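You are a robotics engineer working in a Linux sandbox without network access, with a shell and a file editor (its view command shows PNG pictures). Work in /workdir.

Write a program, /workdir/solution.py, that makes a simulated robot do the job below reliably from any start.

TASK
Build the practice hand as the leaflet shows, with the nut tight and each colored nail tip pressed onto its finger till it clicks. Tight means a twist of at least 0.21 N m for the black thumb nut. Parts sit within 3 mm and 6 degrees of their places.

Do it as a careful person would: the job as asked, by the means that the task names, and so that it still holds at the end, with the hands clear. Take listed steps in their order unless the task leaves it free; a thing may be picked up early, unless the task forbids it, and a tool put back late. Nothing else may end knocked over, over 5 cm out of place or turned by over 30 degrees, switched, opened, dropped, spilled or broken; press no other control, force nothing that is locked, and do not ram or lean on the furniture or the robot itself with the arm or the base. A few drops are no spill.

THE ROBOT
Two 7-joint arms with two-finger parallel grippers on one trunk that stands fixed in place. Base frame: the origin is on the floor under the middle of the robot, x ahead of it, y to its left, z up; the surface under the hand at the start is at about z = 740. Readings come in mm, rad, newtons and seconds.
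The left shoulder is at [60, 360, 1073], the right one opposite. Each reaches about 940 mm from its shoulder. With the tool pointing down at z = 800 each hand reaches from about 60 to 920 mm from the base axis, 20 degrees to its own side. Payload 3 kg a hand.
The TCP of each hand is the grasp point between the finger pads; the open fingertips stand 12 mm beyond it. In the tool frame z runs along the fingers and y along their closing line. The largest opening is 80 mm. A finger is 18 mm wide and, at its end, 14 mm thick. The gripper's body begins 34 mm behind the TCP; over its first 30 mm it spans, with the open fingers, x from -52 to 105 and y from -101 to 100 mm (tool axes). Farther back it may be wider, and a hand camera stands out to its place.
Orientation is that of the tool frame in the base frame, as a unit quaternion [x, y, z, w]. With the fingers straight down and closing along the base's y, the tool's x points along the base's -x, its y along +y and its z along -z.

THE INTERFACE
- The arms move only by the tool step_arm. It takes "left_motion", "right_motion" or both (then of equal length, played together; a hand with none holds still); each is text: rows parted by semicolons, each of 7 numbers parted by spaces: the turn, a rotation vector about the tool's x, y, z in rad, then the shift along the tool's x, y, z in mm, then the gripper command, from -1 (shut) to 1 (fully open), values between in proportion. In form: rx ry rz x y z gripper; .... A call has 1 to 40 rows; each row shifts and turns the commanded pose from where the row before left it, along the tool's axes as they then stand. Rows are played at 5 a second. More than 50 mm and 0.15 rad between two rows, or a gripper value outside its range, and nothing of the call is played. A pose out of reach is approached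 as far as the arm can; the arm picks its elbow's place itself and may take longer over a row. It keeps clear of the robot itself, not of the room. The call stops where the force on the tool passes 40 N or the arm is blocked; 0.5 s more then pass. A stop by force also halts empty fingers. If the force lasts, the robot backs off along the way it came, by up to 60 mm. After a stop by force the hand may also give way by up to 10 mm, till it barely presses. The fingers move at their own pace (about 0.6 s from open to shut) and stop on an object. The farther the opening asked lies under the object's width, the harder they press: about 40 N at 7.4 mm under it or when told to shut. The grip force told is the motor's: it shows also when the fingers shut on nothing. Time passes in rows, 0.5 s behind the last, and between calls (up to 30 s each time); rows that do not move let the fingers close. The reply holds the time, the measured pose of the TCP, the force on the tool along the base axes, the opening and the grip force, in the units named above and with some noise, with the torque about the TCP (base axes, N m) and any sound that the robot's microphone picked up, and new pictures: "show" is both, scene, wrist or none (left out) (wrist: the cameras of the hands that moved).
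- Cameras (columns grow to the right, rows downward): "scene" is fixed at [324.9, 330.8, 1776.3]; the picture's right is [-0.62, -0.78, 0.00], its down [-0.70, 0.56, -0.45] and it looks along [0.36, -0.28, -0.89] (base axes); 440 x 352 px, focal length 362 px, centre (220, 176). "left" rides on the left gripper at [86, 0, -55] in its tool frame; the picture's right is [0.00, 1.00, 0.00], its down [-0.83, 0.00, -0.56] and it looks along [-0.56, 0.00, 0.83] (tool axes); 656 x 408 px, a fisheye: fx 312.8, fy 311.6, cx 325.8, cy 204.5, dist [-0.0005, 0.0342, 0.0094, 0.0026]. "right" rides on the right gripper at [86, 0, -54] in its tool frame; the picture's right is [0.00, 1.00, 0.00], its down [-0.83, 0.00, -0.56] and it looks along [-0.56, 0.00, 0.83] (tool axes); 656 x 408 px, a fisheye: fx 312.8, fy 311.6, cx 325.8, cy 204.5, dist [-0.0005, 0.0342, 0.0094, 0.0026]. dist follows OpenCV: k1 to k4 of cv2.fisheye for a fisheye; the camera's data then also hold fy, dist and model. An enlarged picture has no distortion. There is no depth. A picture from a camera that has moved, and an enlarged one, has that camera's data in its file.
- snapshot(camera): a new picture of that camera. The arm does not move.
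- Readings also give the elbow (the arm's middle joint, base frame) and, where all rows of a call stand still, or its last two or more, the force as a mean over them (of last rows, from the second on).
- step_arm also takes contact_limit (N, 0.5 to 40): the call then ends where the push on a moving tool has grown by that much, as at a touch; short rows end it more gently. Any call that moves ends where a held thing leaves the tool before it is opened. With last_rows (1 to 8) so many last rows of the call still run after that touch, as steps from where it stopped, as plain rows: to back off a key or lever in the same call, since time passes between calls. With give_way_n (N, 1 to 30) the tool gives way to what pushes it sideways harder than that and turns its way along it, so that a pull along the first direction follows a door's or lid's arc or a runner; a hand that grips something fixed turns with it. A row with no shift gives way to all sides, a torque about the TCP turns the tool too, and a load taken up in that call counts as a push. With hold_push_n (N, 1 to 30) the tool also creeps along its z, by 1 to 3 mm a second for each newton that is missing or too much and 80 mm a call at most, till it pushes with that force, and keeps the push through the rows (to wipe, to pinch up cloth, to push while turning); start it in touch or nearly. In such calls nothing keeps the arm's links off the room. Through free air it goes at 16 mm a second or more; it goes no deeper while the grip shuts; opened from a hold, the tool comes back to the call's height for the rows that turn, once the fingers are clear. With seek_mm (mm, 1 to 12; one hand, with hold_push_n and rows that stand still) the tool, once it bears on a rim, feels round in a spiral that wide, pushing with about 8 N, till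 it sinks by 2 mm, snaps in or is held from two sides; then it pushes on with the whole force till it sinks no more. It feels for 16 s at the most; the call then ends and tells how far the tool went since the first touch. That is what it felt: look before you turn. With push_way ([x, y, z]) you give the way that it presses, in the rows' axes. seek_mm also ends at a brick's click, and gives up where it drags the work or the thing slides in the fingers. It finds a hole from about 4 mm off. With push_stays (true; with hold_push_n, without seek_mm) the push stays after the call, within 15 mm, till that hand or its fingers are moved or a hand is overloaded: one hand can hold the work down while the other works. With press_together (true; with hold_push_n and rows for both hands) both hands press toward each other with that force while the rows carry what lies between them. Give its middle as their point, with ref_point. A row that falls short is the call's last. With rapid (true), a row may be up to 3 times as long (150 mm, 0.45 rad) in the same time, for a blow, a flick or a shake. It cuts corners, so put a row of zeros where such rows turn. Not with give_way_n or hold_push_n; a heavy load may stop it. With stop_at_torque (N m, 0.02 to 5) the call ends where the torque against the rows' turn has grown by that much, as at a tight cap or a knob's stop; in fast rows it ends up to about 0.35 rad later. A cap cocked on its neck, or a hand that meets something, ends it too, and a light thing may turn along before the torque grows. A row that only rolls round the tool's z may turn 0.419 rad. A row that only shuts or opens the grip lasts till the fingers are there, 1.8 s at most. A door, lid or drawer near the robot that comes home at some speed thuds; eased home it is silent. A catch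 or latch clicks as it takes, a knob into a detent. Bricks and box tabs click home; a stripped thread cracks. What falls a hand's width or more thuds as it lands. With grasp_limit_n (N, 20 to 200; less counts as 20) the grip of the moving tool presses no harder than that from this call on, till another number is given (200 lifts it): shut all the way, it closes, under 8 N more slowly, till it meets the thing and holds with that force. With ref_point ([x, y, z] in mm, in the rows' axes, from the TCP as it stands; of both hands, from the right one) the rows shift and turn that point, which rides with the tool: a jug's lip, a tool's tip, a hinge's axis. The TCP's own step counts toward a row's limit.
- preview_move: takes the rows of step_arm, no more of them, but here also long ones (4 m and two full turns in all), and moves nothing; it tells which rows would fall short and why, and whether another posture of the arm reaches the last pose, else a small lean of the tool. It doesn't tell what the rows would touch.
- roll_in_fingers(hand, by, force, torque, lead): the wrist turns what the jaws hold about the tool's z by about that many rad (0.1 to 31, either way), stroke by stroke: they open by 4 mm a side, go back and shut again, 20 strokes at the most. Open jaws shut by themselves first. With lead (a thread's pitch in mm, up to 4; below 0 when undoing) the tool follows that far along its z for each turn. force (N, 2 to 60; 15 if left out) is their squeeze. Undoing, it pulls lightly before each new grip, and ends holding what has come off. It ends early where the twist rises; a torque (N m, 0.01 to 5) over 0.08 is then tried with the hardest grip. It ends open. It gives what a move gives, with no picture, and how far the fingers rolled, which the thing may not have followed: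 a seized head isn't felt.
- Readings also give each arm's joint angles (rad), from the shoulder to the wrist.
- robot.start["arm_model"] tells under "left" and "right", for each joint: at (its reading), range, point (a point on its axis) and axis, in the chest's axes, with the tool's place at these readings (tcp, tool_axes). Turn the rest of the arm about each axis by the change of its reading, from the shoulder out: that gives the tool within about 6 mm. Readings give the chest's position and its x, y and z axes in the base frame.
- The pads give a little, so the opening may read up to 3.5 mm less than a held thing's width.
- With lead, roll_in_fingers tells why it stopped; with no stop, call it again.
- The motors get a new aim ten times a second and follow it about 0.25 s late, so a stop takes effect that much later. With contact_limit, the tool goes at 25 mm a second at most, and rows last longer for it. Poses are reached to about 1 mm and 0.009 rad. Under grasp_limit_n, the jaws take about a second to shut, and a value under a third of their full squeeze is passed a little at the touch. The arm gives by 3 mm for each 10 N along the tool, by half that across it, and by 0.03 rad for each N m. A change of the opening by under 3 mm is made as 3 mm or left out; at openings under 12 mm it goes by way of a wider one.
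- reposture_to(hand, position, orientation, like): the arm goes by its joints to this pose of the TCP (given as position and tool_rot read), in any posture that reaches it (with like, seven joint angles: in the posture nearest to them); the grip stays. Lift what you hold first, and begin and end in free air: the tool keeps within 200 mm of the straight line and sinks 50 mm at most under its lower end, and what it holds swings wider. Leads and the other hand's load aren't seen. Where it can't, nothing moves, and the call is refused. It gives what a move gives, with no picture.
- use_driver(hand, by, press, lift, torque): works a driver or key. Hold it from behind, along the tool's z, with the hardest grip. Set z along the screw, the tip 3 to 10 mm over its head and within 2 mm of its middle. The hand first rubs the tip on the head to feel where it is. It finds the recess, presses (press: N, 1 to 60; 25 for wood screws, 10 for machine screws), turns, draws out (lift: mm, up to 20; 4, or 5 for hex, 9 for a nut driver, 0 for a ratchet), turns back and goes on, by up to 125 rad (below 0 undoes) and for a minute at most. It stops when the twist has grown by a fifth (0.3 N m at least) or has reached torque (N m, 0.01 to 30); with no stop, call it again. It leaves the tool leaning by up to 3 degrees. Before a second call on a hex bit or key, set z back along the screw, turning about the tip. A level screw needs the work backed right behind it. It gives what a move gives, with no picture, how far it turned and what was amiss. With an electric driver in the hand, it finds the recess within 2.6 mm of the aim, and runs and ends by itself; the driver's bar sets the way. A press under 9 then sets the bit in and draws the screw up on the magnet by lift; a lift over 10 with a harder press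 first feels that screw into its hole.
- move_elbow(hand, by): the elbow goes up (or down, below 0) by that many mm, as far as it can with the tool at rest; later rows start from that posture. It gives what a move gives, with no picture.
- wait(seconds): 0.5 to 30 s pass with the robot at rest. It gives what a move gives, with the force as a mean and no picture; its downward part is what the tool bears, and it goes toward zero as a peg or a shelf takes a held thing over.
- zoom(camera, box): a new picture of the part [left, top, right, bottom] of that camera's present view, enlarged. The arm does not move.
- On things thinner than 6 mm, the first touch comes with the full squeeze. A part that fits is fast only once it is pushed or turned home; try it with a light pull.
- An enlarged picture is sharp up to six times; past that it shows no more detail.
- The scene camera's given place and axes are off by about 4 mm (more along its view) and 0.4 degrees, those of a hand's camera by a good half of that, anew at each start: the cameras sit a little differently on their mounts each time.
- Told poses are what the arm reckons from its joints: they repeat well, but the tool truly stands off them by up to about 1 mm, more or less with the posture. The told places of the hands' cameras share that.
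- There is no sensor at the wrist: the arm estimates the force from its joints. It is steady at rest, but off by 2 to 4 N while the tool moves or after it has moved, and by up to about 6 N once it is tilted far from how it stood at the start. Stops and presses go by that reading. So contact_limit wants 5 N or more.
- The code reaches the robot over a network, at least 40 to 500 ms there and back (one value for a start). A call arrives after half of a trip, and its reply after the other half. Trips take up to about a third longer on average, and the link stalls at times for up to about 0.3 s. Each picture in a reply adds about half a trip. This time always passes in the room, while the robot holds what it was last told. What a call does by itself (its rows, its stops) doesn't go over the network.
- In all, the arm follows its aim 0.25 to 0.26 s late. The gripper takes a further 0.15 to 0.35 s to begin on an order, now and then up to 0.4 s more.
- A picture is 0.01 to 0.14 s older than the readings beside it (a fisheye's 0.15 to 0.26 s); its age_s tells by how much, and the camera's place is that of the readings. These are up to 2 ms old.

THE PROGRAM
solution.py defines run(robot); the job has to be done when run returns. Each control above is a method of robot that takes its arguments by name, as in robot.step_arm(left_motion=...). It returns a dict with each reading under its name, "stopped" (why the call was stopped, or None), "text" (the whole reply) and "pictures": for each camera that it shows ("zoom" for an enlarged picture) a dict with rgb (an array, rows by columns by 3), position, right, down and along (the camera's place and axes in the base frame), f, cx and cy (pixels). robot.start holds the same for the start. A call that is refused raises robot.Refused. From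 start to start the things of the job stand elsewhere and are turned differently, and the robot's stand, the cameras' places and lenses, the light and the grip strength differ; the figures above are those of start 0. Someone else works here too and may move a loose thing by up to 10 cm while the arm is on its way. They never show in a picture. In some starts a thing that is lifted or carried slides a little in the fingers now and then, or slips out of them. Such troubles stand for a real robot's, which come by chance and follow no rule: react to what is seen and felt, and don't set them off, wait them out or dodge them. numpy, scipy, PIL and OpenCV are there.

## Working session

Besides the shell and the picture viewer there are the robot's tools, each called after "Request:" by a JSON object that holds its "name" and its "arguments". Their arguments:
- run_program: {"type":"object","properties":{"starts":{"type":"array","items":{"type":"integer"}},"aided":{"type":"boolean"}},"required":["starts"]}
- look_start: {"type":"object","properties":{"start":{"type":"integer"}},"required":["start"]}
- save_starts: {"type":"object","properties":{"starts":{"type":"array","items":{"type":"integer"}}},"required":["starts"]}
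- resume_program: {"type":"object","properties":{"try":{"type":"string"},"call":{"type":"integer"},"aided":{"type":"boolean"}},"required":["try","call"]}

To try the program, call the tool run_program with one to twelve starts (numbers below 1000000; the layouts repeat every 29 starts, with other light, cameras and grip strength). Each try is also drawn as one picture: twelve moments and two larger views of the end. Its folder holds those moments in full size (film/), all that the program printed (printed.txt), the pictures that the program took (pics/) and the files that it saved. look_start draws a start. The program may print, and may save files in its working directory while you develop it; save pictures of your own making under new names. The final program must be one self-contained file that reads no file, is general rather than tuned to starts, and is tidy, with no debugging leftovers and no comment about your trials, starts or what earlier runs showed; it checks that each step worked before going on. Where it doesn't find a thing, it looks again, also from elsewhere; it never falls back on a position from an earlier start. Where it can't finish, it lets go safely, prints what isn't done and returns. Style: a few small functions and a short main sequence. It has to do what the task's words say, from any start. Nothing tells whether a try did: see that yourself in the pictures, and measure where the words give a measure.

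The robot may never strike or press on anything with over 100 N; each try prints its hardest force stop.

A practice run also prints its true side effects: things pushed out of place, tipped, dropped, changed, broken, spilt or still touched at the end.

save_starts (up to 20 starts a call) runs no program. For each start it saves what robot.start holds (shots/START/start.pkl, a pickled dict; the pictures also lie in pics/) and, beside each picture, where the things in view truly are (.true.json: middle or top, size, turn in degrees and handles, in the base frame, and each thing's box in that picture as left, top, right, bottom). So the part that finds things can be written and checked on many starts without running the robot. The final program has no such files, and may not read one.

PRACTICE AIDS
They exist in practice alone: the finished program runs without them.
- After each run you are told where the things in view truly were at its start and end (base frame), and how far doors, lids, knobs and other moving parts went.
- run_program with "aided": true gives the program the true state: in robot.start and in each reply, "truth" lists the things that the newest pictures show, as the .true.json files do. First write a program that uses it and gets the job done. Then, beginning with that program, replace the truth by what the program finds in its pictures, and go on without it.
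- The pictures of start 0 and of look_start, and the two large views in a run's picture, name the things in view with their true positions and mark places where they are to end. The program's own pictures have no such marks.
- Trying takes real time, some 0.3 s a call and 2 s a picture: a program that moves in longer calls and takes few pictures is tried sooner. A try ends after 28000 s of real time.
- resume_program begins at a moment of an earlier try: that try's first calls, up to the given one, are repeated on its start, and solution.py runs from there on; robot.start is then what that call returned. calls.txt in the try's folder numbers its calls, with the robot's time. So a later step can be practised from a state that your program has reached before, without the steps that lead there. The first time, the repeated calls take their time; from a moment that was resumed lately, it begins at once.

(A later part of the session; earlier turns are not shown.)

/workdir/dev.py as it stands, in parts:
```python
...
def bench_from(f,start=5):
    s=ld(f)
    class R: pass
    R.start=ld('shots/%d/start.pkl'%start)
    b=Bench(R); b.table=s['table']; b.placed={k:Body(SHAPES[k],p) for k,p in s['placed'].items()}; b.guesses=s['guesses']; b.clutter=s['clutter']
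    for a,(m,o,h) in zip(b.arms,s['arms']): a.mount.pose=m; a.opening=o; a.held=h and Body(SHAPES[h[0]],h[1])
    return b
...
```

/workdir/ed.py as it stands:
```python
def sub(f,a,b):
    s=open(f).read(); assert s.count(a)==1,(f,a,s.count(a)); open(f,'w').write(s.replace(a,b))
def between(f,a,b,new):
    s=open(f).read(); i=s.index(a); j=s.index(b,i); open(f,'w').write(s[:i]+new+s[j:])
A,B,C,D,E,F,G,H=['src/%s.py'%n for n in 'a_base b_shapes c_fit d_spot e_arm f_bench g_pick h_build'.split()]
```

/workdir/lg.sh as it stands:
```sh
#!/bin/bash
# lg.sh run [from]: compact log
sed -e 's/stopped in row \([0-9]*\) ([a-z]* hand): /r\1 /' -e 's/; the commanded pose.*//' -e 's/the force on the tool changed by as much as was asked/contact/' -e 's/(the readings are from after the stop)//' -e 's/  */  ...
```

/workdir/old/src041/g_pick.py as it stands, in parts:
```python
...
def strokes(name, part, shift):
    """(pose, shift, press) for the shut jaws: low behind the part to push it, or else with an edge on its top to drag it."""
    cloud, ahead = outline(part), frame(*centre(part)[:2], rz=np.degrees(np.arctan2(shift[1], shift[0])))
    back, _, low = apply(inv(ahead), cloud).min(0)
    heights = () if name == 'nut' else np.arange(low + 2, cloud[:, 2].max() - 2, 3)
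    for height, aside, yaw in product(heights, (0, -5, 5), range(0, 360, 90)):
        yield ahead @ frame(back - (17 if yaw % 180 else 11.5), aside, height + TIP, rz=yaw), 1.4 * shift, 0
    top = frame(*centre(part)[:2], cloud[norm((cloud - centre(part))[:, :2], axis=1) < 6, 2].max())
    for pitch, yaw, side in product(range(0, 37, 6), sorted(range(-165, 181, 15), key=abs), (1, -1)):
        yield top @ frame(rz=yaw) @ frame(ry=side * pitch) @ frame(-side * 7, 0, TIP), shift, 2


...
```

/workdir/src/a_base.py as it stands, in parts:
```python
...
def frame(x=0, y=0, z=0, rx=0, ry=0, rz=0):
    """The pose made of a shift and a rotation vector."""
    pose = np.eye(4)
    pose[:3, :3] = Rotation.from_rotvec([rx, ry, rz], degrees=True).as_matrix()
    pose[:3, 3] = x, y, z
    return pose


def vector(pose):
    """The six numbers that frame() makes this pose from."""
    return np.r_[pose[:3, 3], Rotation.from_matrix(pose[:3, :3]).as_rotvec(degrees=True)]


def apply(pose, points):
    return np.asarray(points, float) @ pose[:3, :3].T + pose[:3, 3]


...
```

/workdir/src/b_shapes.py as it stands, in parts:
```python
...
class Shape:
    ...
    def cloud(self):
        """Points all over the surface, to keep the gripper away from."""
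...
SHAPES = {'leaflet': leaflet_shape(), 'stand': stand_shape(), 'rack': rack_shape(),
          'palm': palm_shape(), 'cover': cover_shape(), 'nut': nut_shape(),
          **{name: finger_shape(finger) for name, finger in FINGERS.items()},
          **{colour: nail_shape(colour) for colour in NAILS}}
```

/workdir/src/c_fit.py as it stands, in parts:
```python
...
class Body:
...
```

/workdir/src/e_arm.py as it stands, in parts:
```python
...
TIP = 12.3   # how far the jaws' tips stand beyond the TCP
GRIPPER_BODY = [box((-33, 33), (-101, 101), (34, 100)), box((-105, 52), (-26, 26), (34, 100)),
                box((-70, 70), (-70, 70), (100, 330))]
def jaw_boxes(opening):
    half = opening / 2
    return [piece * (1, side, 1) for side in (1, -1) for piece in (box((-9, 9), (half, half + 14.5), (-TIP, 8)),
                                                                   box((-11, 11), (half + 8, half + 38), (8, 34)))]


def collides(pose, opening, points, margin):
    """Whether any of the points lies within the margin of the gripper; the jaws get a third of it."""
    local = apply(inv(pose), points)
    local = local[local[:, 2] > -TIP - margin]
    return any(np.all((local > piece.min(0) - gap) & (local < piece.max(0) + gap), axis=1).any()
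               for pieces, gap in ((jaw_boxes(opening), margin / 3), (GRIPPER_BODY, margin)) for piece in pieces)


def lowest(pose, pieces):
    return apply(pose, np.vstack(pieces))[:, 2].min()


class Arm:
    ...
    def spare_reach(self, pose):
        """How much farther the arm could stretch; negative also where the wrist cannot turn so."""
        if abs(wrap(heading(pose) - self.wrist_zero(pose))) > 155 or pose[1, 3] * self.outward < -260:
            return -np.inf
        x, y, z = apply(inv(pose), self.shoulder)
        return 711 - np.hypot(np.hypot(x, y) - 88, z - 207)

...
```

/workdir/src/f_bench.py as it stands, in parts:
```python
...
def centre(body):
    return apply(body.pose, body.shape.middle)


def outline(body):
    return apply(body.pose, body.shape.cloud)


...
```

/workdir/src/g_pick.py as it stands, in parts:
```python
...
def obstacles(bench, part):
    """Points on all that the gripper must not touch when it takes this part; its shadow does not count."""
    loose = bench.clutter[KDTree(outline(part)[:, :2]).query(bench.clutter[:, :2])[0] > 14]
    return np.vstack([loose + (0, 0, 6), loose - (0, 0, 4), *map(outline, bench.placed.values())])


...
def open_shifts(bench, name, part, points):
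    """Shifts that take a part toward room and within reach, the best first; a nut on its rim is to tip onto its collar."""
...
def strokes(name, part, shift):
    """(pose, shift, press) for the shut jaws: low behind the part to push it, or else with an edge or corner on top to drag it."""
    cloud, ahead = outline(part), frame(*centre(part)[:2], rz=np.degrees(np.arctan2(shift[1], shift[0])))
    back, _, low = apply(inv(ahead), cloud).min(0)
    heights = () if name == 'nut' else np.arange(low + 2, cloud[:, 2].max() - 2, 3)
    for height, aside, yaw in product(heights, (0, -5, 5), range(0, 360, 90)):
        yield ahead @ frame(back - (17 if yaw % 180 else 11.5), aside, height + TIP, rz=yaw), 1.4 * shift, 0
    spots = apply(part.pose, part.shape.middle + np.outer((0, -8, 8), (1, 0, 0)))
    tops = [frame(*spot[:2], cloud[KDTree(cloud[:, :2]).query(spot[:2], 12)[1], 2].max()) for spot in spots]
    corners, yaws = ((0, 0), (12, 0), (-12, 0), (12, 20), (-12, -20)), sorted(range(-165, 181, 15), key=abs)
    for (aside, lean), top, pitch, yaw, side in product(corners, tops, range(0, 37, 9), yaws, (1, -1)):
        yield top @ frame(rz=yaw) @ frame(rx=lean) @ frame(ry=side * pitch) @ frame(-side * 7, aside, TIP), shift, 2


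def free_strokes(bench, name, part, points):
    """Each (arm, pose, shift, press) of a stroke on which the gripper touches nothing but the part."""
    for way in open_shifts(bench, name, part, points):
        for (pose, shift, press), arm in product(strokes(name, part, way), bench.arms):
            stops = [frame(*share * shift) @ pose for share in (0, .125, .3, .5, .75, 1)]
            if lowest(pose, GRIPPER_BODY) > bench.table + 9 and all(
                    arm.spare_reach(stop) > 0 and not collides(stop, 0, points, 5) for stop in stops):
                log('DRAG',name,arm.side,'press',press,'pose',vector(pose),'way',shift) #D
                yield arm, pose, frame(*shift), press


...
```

```bash
cd /workdir && ./lg.sh 042_start112 | grep -v best | grep -E "^\[(30[89]|31[0-9]|32[0-2])\]" | cut -c1-230; echo; ./lg.sh 042_start120 | grep -v best | grep -E "^\[(33[2-9]|34[0-3]|50[89]|51[0-9])\]" | cut -c1-230
cat > t41.py <<'E'
from dev import *
import dev
cases=[('042_start110','purple','pink',[587.85,148.01,766.65,0,0,155.65]),('042_start112','orange','purple',[604.83,-75.17,766.64,0,0,25.89]),('042_start116','orange','purple',[603.06,74.04,766.23,0,0,-153.79])]
for d,st,name,vec in cases:
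    b=bench_from('runs/%s/state_%s.pkl'%(d,st)); part=Body(SHAPES[name],frame(*vec)); pts=obstacles(b,part); cloud=outline(part)
    near=pts[(norm(pts[:,:2]-centre(part)[:2],axis=1)<70)&(pts[:,2]>766)]
    spots=apply(part.pose,part.shape.middle+np.outer((0,-8,8),(1,0,0)))
    tops=[frame(*s[:2],cloud[KDTree(cloud[:,:2]).query(s[:2],12)[1],2].max()) for s in spots]
    shift=open_shifts(b,name,part,pts)[0]; print(d,shift)
    for lean in (0,20,28,35):
        res=[]
        for k,top in enumerate(tops):
          for sg,pitch,yaw,side in product((1,-1),(18,27,36,45),range(-165,181,15),(1,-1)):
            pose=top@frame(rz=yaw)@frame(rx=sg*lean)@frame(ry=side*pitch)@frame(-side*7,sg*12,TIP)
            if lowest(pose,GRIPPER_BODY)<b.table+9 or max(a.spare_reach(pose) for a in b.arms)<0: continue
            m=1e9
            for sh in (0,.125,.3,.5):
                loc=apply(inv(frame(*sh*shift)@pose),near)
                m=min(m,min(np.maximum(p.min(0)-loc,loc-p.max(0)).max(1).min() for p in jaw_boxes(0)))
            if m>-1.5 and not collides(pose,0,pts[norm(pts[:,:2]-centre(part)[:2],axis=1)>50],5): res.append((round(m,1),k,sg,side*pitch,yaw))
        res.sort(reverse=True); print('  lean',lean,[tuple(map(float,r)) for r in res[:2]],'| pitch<=36',[tuple(map(float,r)) for r in res if abs(r[3])<=36][:1],flush=True)
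E
OMP_NUM_THREADS=1 timeout 550 python3 t41.py
```

```text
[309] fit v83 stand moved [ 0.39 -0.18 -0.29 0. -0. 0.07] at [691.63 -39.44 762.09 0.08 -0.14 0.17] sup 0.92
[309] fit v83 thumb moved [ 0.16 -0.08 -0.03 -0. -0. 0.11] at [685.69 4.48 766.51 0.36 0.12 -58.16] sup 0.96
[310] fit v84 thumb moved [-0.13 -0.08 -0.03 -0. -0.01 0.04] at [685.55 4.55 766.49 0.35 0.12 -58.11] sup 0.96
[310] measure teal slid [-0.28 0.03 0.24 -0. 1.04 0.03] sup 1.00
[310] TRUTH teal mine-true [-1. 1.34 0.88] yaw -0.2 tilt 1 true [657.0, 51.0, 808.0] -148.0 [804.0, 812.0]
[312] left cl9 t 879.5 [658.8, 47.6, 799.3] F [-2.4, -0.8, -2.7] w 14.2 STOP None {}
[313] circled [ 0.4 0.17 2.2 -0.27 0.1 -0.16] [-4.2, -2.0, 0.2]
[314] left cl7 t 888.5 [659.0, 47.2, 792.9] F [-0.9, -0.9, 3.8] w 14.2 STOP None {}
[314] lower teal 1.4 left [ 0.25 0.13 1.31 -0.16 -0.1 -0.17] held [ 1.77 0.03 -12.4 -0. 1.04 0.03]
[315] left {'hold_push_n': 13} t 891.3 [660.5, 46.8, 792.7] F [-3.9, 1.3, 12.3] w 14.2 STOP None {}
[316] left {'hold_push_n': 18} t 894.1 [660.3, 47.2, 789.6] F [-6.7, 4.2, 16.6] w 14.0 STOP None {'heard': 'snap'}
[317] left {'hold_push_n': 6} t 895.1 [660.1, 47.4, 789.5] F [-1.4, 1.1, 1.1] w 13.8 STOP r1 the force on the tool passed its limit at 40 N 
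[318] fit v85 stand moved [-0.54 -0.1 0.14 0. -0. -0.2 ] at [691.09 -39.54 762.23 0.08 -0.15 -0.04] sup 0.86
[318] fit v85 thumb moved [ 1.47 0.87 0.06 -0. 0. -0.13] at [686.68 3.67 766.68 0.36 0.12 -58.45] sup 0.00
[319] fit v86 thumb moved [ 0. 0. 0. -0. -0. 0.] at [686.68 3.67 766.68 0.36 0.12 -58.45] sup 0.00
[319] measure teal slid [ 1.37 0.05 0.25 -0.03 1.82 0.03] sup 0.98
[319] TRUTH teal mine-true [ 0.52 0.18 -0.62] yaw 0.7 tilt 1 true [658.0, 50.0, 782.0] -149.0 [778.0, 786.0]
[319] off [ 0.52 0.42 -2.07 -0.04 1.75 0.18]
[319] TRUE teal lateral 2.2 base [ 0.65 1.44 -0.1 0.07 0.27 -0.41] [-1.4, 1.1, 1.1]
[320] left cl6 t 898.4 [659.1, 46.6, 789.5] F [-5.3, 0.7, -0.4] w 13.8 STOP None {}
[321] fit v87 stand moved [0.22 0.13 0.03 0. 0. 0.12] at [691.31 -39.4 762.27 0.09 -0.15 0.08] sup 0.87
[321] fit v87 thumb moved [ 0.15 -0. -0.06 -0. -0. 0.13] at [686.89 3.68 766.66 0.36 0.11 -55.91] sup 0.00
[322] fit v88 thumb moved [ 0. 0. 0. -0. -0. 0.] at [686.89 3.68 766.66 0.36 0.11 -55.91] sup 0.00
[322] measure teal slid [-0.04 0.01 0.76 0. -3.9 -0.05] sup 0.98
[322] TRUTH teal mine-true [ 0.42 0.32 -0.07] yaw 0.7 tilt 0 true [657.0, 49.0, 782.0] -147.0 [778.0, 786.0]
[322] TRUE teal lateral 0.7 base [ 0.8 1.45 -0.16 0.08 0.27 2.01] [-5.3, 0.7, -0.4]

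[333] left cl9 t 960.6 [657.5, 47.4, 797.2] F [1.7, -0.7, 0.1] w 14.6 STOP None {}
[334] circled [-0.56 1.13 1.85 0.08 -0.25 -0.24] [-0.5, 0.7, -0.2]
[335] left cl7 t 969.6 [658.1, 47.3, 791.9] F [-1.1, 1.8, 4.7] w 14.6 STOP None {}
[335] lower teal 1.4 left [ 0.34 0.68 1.54 0.13 -0.35 -0.24] held [ 2.99 0.03 -12.01 -0.01 0.49 -0.17]
[336] left {'hold_push_n': 13} t 972.4 [658.6, 47.5, 791.6] F [-3.0, 4.1, 12.6] w 14.6 STOP None {}
[337] left {'hold_push_n': 18} t 975.1 [658.7, 47.8, 788.8] F [-4.3, 5.4, 18.0] w 13.8 STOP None {'heard': 'snap'}
[338] left {'hold_push_n': 6} t 976.0 [658.4, 48.0, 789.1] F [-0.2, 1.0, 1.4] w 13.8 STOP r1 the force on the tool passed its limit at 40 N 
[339] fit v90 stand moved [-0.09 -0.13 -0.12 0. -0. -0.15] at [690.69 -40.06 761.83 -0.01 -0.06 -0.15] sup 0.84
[339] fit v90 thumb moved [ 1.02 0.65 0.06 0. 0. -0.16] at [685.86 2.67 765.94 -0.06 -0.12 -58.39] sup 0.00
[340] fit v91 thumb moved [ 0. 0. 0. 0. -0. 0.] at [685.86 2.67 765.94 -0.06 -0.12 -58.39] sup 0.00
[340] measure teal slid [ 0.88 0.01 0.76 0.01 -1.51 -0.09] sup 0.94
[340] TRUTH teal mine-true [ 0.22 0.1 -0.41] yaw 0.5 tilt 1 true [657.0, 50.0, 782.0] -149.0 [778.0, 786.0]
[340] off [-0.17 0.48 -0.33 0.29 -1.9 -0.06]
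[340] TRUE teal lateral 1.5 base [ 0.81 0.76 -0.38 -0.04 -0.08 -0.25] [-0.2, 1.0, 1.4]
[341] left cl6 t 983.9 [657.5, 47.1, 789.1] F [-1.1, 1.5, 1.1] w 13.8 STOP None {}
[342] fit v92 stand moved [-0.26 -0.2 -0.05 0. -0. -0.08] at [690.43 -40.26 761.77 -0.01 -0.06 -0.23] sup 0.90
[342] fit v92 thumb moved [ 0.33 0.12 0. 0. 0. -0.01] at [685.95 2.27 765.88 -0.06 -0.11 -56.97] sup 0.00
[343] fit v93 thumb moved [-0. -0. 0. -0. 0. -0.] at [685.95 2.27 765.88 -0.06 -0.11 -56.97] sup 0.00
[343] measure teal slid [-0.44 -0.02 0.36 0.01 0.81 -0.02] sup 1.00
[343] TRUTH teal mine-true [-1. 0.55 -0.01] yaw -0.2 tilt 1 true [657.0, 49.0, 782.0] -147.0 [778.0, 786.0]
[343] TRUE teal lateral 0.3 base [ 1.13 0.88 -0.38 -0.04 -0.08 1.26] [-1.1, 1.5, 1.1]
[509] shut 25.9 [-4.3, 2.5, 0.5] [0.1, 1.4, -0.8]
[512] ASIDE purple [463.29 -11.24 743.31 0. 0. 150. ] roll 0 drop 3.5
[513] ELBOW left [-7.1, 500.9, 1360.2] [-2.396, 0.651, 2.353, 2.459, -0.471, 1.216, 0.243]
[514] now [-1.1, 350.9, 1394.1] [-0.152, -0.445, -0.002, 2.482, 0.002, 1.11, -0.159] [460.8, 421.6, 1087.5] None
[516] right cl6 t 1399.7 [469.6, -15.1, 752.2] F [-2.3, 0.7, 3.3] w 25.9 STOP r9 the force on the tool passed its limit at 40 N 
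[516] down -1.102399100907519 gap 2.3
[519] ELBOW right [24.0, -618.0, 1270.2] [1.159, -1.044, -1.014, 2.414, -0.831, 1.497, 0.56]
042_start110 [-38.64  10.35   0.  ]
  lean 0 [(1.2, 2.0, 1.0, 18.0, 75.0), (1.2, 2.0, -1.0, -18.0, -105.0)] | pitch<=36 [(1.2, 2.0, 1.0, 18.0, 75.0)]
  lean 20 [(0.6, 2.0, 1.0, -18.0, -105.0), (0.6, 2.0, -1.0, 18.0, 75.0)] | pitch<=36 [(0.6, 2.0, 1.0, -18.0, -105.0)]
  lean 28 [(0.5, 2.0, 1.0, -27.0, -90.0), (0.5, 2.0, -1.0, 27.0, 90.0)] | pitch<=36 [(0.5, 2.0, 1.0, -27.0, -90.0)]
  lean 35 [(0.3, 2.0, 1.0, -18.0, -105.0), (0.3, 2.0, -1.0, 18.0, 75.0)] | pitch<=36 [(0.3, 2.0, 1.0, -18.0, -105.0)]
042_start112 [-38.64 -10.35   0.  ]
  lean 0 [(1.2, 1.0, 1.0, -18.0, 105.0), (1.2, 1.0, -1.0, 18.0, -75.0)] | pitch<=36 [(1.2, 1.0, 1.0, -18.0, 105.0)]
  lean 20 [(1.0, 1.0, 1.0, 18.0, -75.0), (1.0, 1.0, -1.0, -18.0, 105.0)] | pitch<=36 [(1.0, 1.0, 1.0, 18.0, -75.0)]
  lean 28 [(1.0, 1.0, 1.0, 18.0, -75.0), (1.0, 1.0, -1.0, -18.0, 105.0)] | pitch<=36 [(1.0, 1.0, 1.0, 18.0, -75.0)]
  lean 35 [(0.8, 1.0, 1.0, 18.0, -75.0), (0.8, 1.0, -1.0, -18.0, 105.0)] | pitch<=36 [(0.8, 1.0, 1.0, 18.0, -75.0)]
042_start116 [-38.64 -10.35   0.  ]
  lean 0 [(-0.1, 2.0, -1.0, 36.0, -90.0), (-0.3, 2.0, -1.0, 36.0, -75.0)] | pitch<=36 [(-0.1, 2.0, -1.0, 36.0, -90.0)]
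  lean 20 [(-0.8, 2.0, 1.0, 27.0, -75.0), (-0.8, 2.0, -1.0, -27.0, 105.0)] | pitch<=36 [(-0.8, 2.0, 1.0, 27.0, -75.0)]
  lean 28 [(-0.4, 2.0, 1.0, 36.0, -90.0), (-0.7, 0.0, 1.0, 36.0, -90.0)] | pitch<=36 [(-0.4, 2.0, 1.0, 36.0, -90.0)]
  lean 35 [] | pitch<=36 []
```

```bash
cd /workdir && python3 - <<'E'
from ed import *
between(G,"    spots = apply(part.pose, part.shape.middle + np.outer(","\n\ndef free_strokes",'''    ends = sorted(apply(part.pose, part.shape.middle + [(-8, 0, 0), (8, 0, 0)]), key=lambda end: end @ shift)
    for spot in (centre(part), *ends):
        top = frame(*spot[:2], cloud[KDTree(cloud[:, :2]).query(spot[:2], 12)[1], 2].max())
        for aside, pitch, yaw, side in product((0, 12, -12), range(0, 37, 9), sorted(range(-165, 181, 15), key=abs), (1, -1)):
            yield top @ frame(rz=yaw) @ frame(ry=side * pitch) @ frame(-side * 7, aside, TIP), shift, 2
''')
sub(G,'''low behind the part to push it, or else with an edge or corner on top to drag it."""''','''low behind the part to push it, or else with an edge on its top to drag it."""''')
sub(G,'''    for way in open_shifts(bench, name, part, points):
''','''    for margin, way in product((3.3, -.6), open_shifts(bench, name, part, points)):
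''')
sub(G,"not collides(stop, 0, points, 5) for stop in stops):","not collides(stop, 0, points, margin) for stop in stops):")
sub(G,"of a stroke on which the gripper touches nothing but the part.","of a stroke on which the gripper touches nothing but the part, or at last just grazes by.")
sub(G,"'pose',vector(pose),'way',shift) #D","'pose',vector(pose),'way',shift,'margin',margin) #D")
E
cat > t42.py <<'E'
from dev import *
cases=[('042_start110','purple','pink',[587.85,148.01,766.65,0,0,155.65]),('042_start112','orange','purple',[604.83,-75.17,766.64,0,0,25.89]),('042_start116','orange','purple',[603.06,74.04,766.23,0,0,-153.79]),('042_start117','purple','pink',[628.17,-55.04,766.68,0,0,9.53])]
for d,st,name,vec in cases:
    b=bench_from('runs/%s/state_%s.pkl'%(d,st)); part=Body(SHAPES[name],frame(*vec)); pts=obstacles(b,part); t=time.time()
    s=next(free_strokes(b,name,part,pts),None); print(d,centre(part),s and (s[0].side,vector(s[1]),s[2][:2,3],s[3]),'%.0fs'%(time.time()-t),flush=True)
E
OMP_NUM_THREADS=1 timeout 550 python3 t42.py; sed -n '/^def strokes/,/^def hand_over/p' src/g_pick.py; grep -h INJECT runs/042_start11[026]/log.txt
```

```text
042_start110 [593.74 145.33 770.48] ('left', array([574.13, 148.98, 788.16, -11.78,  15.35,  74.34]), array([-38.64,  10.35]), 2) 7s
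042_start112 [599.   -77.99 770.47] ('left', array([578.37, -85.02, 785.17,   0.  ,   0.  , 135.  ]), array([-38.64, -10.35]), 2) 7s
042_start116 [608.87  76.89 770.06] ('right', array([597.69,  72.27, 787.78,  32.85, -25.2 , 101.09]), array([-38.64, -10.35]), 2) 109s
042_start117 [621.78 -56.1  770.5 ] ('right', array([621.95, -55.47, 788.3 ,  17.65, -23.  ,  73.52]), array([-38.64,  10.35]), 2) 1s
def strokes(name, part, shift):
    """(pose, shift, press) for the shut jaws: low behind the part to push it, or else with an edge on its top to drag it."""
    cloud, ahead = outline(part), frame(*centre(part)[:2], rz=np.degrees(np.arctan2(shift[1], shift[0])))
    back, _, low = apply(inv(ahead), cloud).min(0)
    heights = () if name == 'nut' else np.arange(low + 2, cloud[:, 2].max() - 2, 3)
    for height, aside, yaw in product(heights, (0, -5, 5), range(0, 360, 90)):
        yield ahead @ frame(back - (17 if yaw % 180 else 11.5), aside, height + TIP, rz=yaw), 1.4 * shift, 0
    ends = sorted(apply(part.pose, part.shape.middle + [(-8, 0, 0), (8, 0, 0)]), key=lambda end: end @ shift)
    for spot in (centre(part), *ends):
        top = frame(*spot[:2], cloud[KDTree(cloud[:, :2]).query(spot[:2], 12)[1], 2].max())
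        for aside, pitch, yaw, side in product((0, 12, -12), range(0, 37, 9), sorted(range(-165, 181, 15), key=abs), (1, -1)):
            yield top @ frame(rz=yaw) @ frame(ry=side * pitch) @ frame(-side * 7, aside, TIP), shift, 2


def free_strokes(bench, name, part, points):
    """Each (arm, pose, shift, press) of a stroke on which the gripper touches nothing but the part, or at last just grazes by."""
    for margin, way in product((3.3, -.6), open_shifts(bench, name, part, points)):
        for (pose, shift, press), arm in product(strokes(name, part, way), bench.arms):
            stops = [frame(*share * shift) @ pose for share in (0, .125, .3, .5, .75, 1)]
            if lowest(pose, GRIPPER_BODY) > bench.table + 9 and all(
                    arm.spare_reach(stop) > 0 and not collides(stop, 0, points, margin) for stop in stops):
                log('DRAG',name,arm.side,'press',press,'pose',vector(pose),'way',shift,'margin',margin) #D
                yield arm, pose, frame(*shift), press


def draw_out(bench, name, part, points):
    """Pushes or drags a part into the open that the jaws cannot take as it lies."""
    arm, pose, shift, press = next(free_strokes(bench, name, part, points), (None,) * 4)
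    if arm is None:
        raise Failed('there is no way to get at it')
    arm.opening = 0
    bench.travel(arm, raised(pose, 14))
    arm.move(raised(pose, -2 * press), step=2, contact_limit=6)
    log('  touch',(arm.pose-pose)[:3,3]) #D
    if arm.pose[2, 3] < pose[2, 3] + 2 * (1 + press):
        start = raised(arm.pose, -press)
        arm.move(start, shift @ start, step=3)
    log('  dragged',(arm.pose-pose)[:3,3],arm.read('force')) #D
    arm.move(raised(arm.pose, 30), step=6)
    bench.guesses[name].insert(0, shift @ part.pose)
    bench.upset.add(name)


def hand_over(bench, name, part, points):
[318] INJECT teal [ 6.09 -0.03  2.47  0.    0.   -6.79] [661.39 188.07 807.9   -0.    -0.12 -64.17]
[415] INJECT orange [-5.32 14.6   1.56  0.    0.   18.56] [589.02  65.12 807.75   0.    -0.47  45.64]
[506] INJECT purple [  5.8    1.66   5.02   0.     0.   -23.76] [586.22  89.66 809.22   0.11   0.34 -14.01]
[585] INJECT pink [-3.05  9.42  0.25  0.    0.   -0.99] [573.5  139.37 805.75   0.11  -0.34  -9.06]
[266] INJECT red [ -0.86  -4.46   3.07   0.     0.   -18.66] [585.35  11.18 808.63   0.23  -0.12 -40.86]
[339] INJECT orange [-3.62 14.63  1.45  0.    0.    7.24] [591.5  -80.64 806.1   -0.35  -1.28  33.82]
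[402] INJECT purple [ 5.26 -2.88  2.18  0.    0.    0.45] [588.57 -61.68 807.74   0.23   0.34  10.33]
[424] INJECT pink [ 2.7   7.78  1.06  0.    0.   -1.83] [579.4  -12.48 806.33  -0.    -1.03  -8.15]
[249] INJECT red [ 0.87  6.52  1.88  0.    0.   -7.15] [589.48 169.01 807.58   0.12  -0.58 -28.38]
[365] INJECT orange [-6.35 -8.13  4.48  0.    0.   -2.58] [598.54  44.57 809.19   0.    -0.69  25.29]
[429] INJECT purple [ 1.4  -9.93  3.55  0.    0.    2.58] [584.41  77.55 807.64   0.23   0.69  12.97]
[461] INJECT pink [-0.2  -3.61  0.7   0.    0.    0.32] [574.73 123.63 805.23   0.46   0.23  -6.42]
```

```bash
cd /workdir && ls && cat mkfinal.sh && cat src/y_exp3.py && diff -r src old/src041 | head -200
```

```text
after.sh
calL.pkl
calL2.pkl
dev.py
devfit.py
e1.py
e2.py
e3.py
e4.py
e5.py
e6.py
e7.py
e8.py
ed.py
ends035.txt
ends036.txt
ends037.txt
ends038.txt
exp1.py
fing.pkl
fing2.pkl
fit2.py
fit2_stand.py
fit3.py
fit_cover.py
fit_fing.py
fit_fing2.py
fit_jaw.py
fit_nail.py
fit_palm.py
fit_stand.py
lay.py
layouts.pkl
lg.sh
lib0.py
meas.py
mk.sh
mkfinal.sh
mklay.py
mont.py
mz.py
nail.pkl
nailstat.py
old
pics
pk.py
plan.py
pos8.pkl
runs
s1.txt
s2.txt
shots
simplan.py
solution.py
src
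st1.py
stand.pkl
start0
t1.py
t10.py
t11.py
t12.py
t13.py
t14.pkl
t14.py
t15.py
t16.py
t17.py
t18.py
t19.py
t2.py
t20.py
t21.py
t22.py
t23.py
t24.py
t25.py
t26.py
t27.py
t27b.py
t28.py
t29.py
t3.py
t30.py
t31.py
t32.py
t33.py
t34.py
t35.py
t36.pkl
t36.py
t37.py
t38.pkl
t38.py
t39.py
t4.py
t40.py
t41.py
t42.py
t5.py
t6.py
t7.py
t8.py
t9.py
tools.py
track.py
unused.py
v
vv.py
#!/bin/bash
cat src/[a-w]_*.py | grep -v ' #D$' > solution.py; python3 -c "import ast;ast.parse(open('solution.py').read())"; python3 -m pyflakes solution.py 2>/dev/null; wc -l solution.py
# dev only: lets each nail tip fall once near its seat, to practise the recovery
_line_up=line_up; _RNG=[None]; _HAD={}
def line_up(bench,arm,name):
    if _RNG[0] is None: _RNG[0]=np.random.default_rng(int(abs(arm.robot.start['left_position'][0]+arm.robot.start['right_position'][1])*10)+int(arm.robot.start['pictures']['scene']['rgb'].sum()%1000))
    r=_RNG[0]
    if name in NAILS and name not in _HAD:
        _HAD[name]=1
        if name!='teal' or r.random()<.3:
            hover=raised(seated_gripper(bench,arm,name,arm.held.pose),HANDLING[name].hover[1])
            bench.travel(arm,hover)
            off=frame(r.uniform(-14,8),r.uniform(-15,15),r.uniform(0,6),rz=r.uniform(-25,25))
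            arm.move(hover@off,step=10)
            log('INJECT',name,vector(off),vector(arm.pose@arm.held.pose))
            arm.opening=arm.read('width')+r.uniform(3,14)
            arm.move(*(hover@off@frame(r.uniform(-3,3),r.uniform(-3,3)) for _ in range(4)),step=4)
    return _line_up(bench,arm,name)
def run(robot):
    bench=Bench(Spy(robot))
    try:
        prepare(bench)
        for name in PARTS:
            try: insist(build_in,bench,name); dump(bench,name)
            except Failed:
                log('EXC',tb()); print('FAILED',name,tb())
                if name not in NAILS: break
                withdraw(bench)
    except Exception: log('CRASH',tb()); raise
    finally: withdraw(bench)
diff -r src/b_shapes.py old/src041/b_shapes.py
61,64d60
<     def turned(self, **turn):
<         """A turn about its middle."""
<         return frame(*self.middle, **turn) @ frame(*-self.middle)
< 
diff -r src/e_arm.py old/src041/e_arm.py
18,19c18
<     local = apply(inv(pose), points)
<     local = local[local[:, 2] > -TIP - margin]
---
>     local = apply(inv(pose), points[norm(points[:, :2] - pose[:2, 3], axis=1) < 250])
diff -r src/f_bench.py old/src041/f_bench.py
32c32,33
<     return [pose @ SHAPES[name].turned(rz=turn) for turn in ((0, -9, 9) if name in FINGERS else range(0, 360, 30))]
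---
>     middle, turns = SHAPES[name].middle, (0, -9, 9) if name in FINGERS else range(0, 360, 30)
>     return [pose @ frame(*middle, rz=turn) @ frame(*-middle) for turn in turns]
51,57d51
< def fit_lying(view, name, pose, roll, slant, others):
<     """The part near this level pose, if it lies about so rolled and slanted."""
<     shape, doubt = SHAPES[name], (2.5, 2.5, 2.5, 10, 6, 8 if name in NAILS else 4)
<     starts = [start @ shape.turned(ry=slant) @ shape.rolled(roll) for start in variants(name, pose)]
<     return best_fit(view, shape, [best_fit(view, shape, starts, doubt, others).pose], (1, 1, 2.5, 8, 3, 2), others)
< 
< 
59,66c53,58
<     """The part near this pose, however it has rolled or leans; one that seems nearly level is taken to be level."""
<     fits = {roll: fit_lying(view, name, pose, roll, 0, others) for roll in ROLLS[name]}
<     roll = 180 * socket_shows(view, fits[180]) if name in NAILS else max(fits, key=lambda roll: fits[roll].support)
<     shape, part = SHAPES[name], fits[roll]
<     for slant in (25, -25):
<         if part.support < .93:
<             rival = fit_lying(view, name, pose, roll, slant, others)
<             part = rival if rival.support > max(part.support + .06, .85) else part
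---
>     """The part near this pose, however it has rolled; one that seems nearly level is taken to be level."""
>     shape, doubt = SHAPES[name], (2.5, 2.5, 2.5, 10, 6, 8 if name in NAILS else 4)
>     fits = [best_fit(view, shape, [start @ shape.rolled(roll) for start in variants(name, pose)], doubt, others)
>             for roll in ROLLS[name]]
>     fits = [best_fit(view, shape, [part.pose], (1, 1, 2.5, 8, 3, 2), others) for part in fits]
>     part = fits[socket_shows(view, fits[1])] if name in NAILS else max(fits, key=lambda part: part.support)
diff -r src/g_pick.py old/src041/g_pick.py
279,283c279,281
<     ends = sorted(apply(part.pose, part.shape.middle + [(-8, 0, 0), (8, 0, 0)]), key=lambda end: end @ shift)
<     for spot in (centre(part), *ends):
<         top = frame(*spot[:2], cloud[KDTree(cloud[:, :2]).query(spot[:2], 12)[1], 2].max())
<         for aside, pitch, yaw, side in product((0, 12, -12), range(0, 37, 9), sorted(range(-165, 181, 15), key=abs), (1, -1)):
<             yield top @ frame(rz=yaw) @ frame(ry=side * pitch) @ frame(-side * 7, aside, TIP), shift, 2
---
>     top = frame(*centre(part)[:2], cloud[norm((cloud - centre(part))[:, :2], axis=1) < 6, 2].max())
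>     for pitch, yaw, side in product(range(0, 37, 6), sorted(range(-165, 181, 15), key=abs), (1, -1)):
>         yield top @ frame(rz=yaw) @ frame(ry=side * pitch) @ frame(-side * 7, 0, TIP), shift, 2
287,288c285,286
<     """Each (arm, pose, shift, press) of a stroke on which the gripper touches nothing but the part, or at last just grazes by."""
<     for margin, way in product((3.3, -.6), open_shifts(bench, name, part, points)):
---
>     """Each (arm, pose, shift, press) of a stroke on which the gripper touches nothing but the part."""
>     for way in open_shifts(bench, name, part, points):
292,293c290,291
<                     arm.spare_reach(stop) > 0 and not collides(stop, 0, points, margin) for stop in stops):
<                 log('DRAG',name,arm.side,'press',press,'pose',vector(pose),'way',shift,'margin',margin) #D
---
>                     arm.spare_reach(stop) > 0 and not collides(stop, 0, points, 5) for stop in stops):
>                 log('DRAG',name,arm.side,'press',press,'pose',vector(pose),'way',shift) #D
Only in src: y_exp3.py
```

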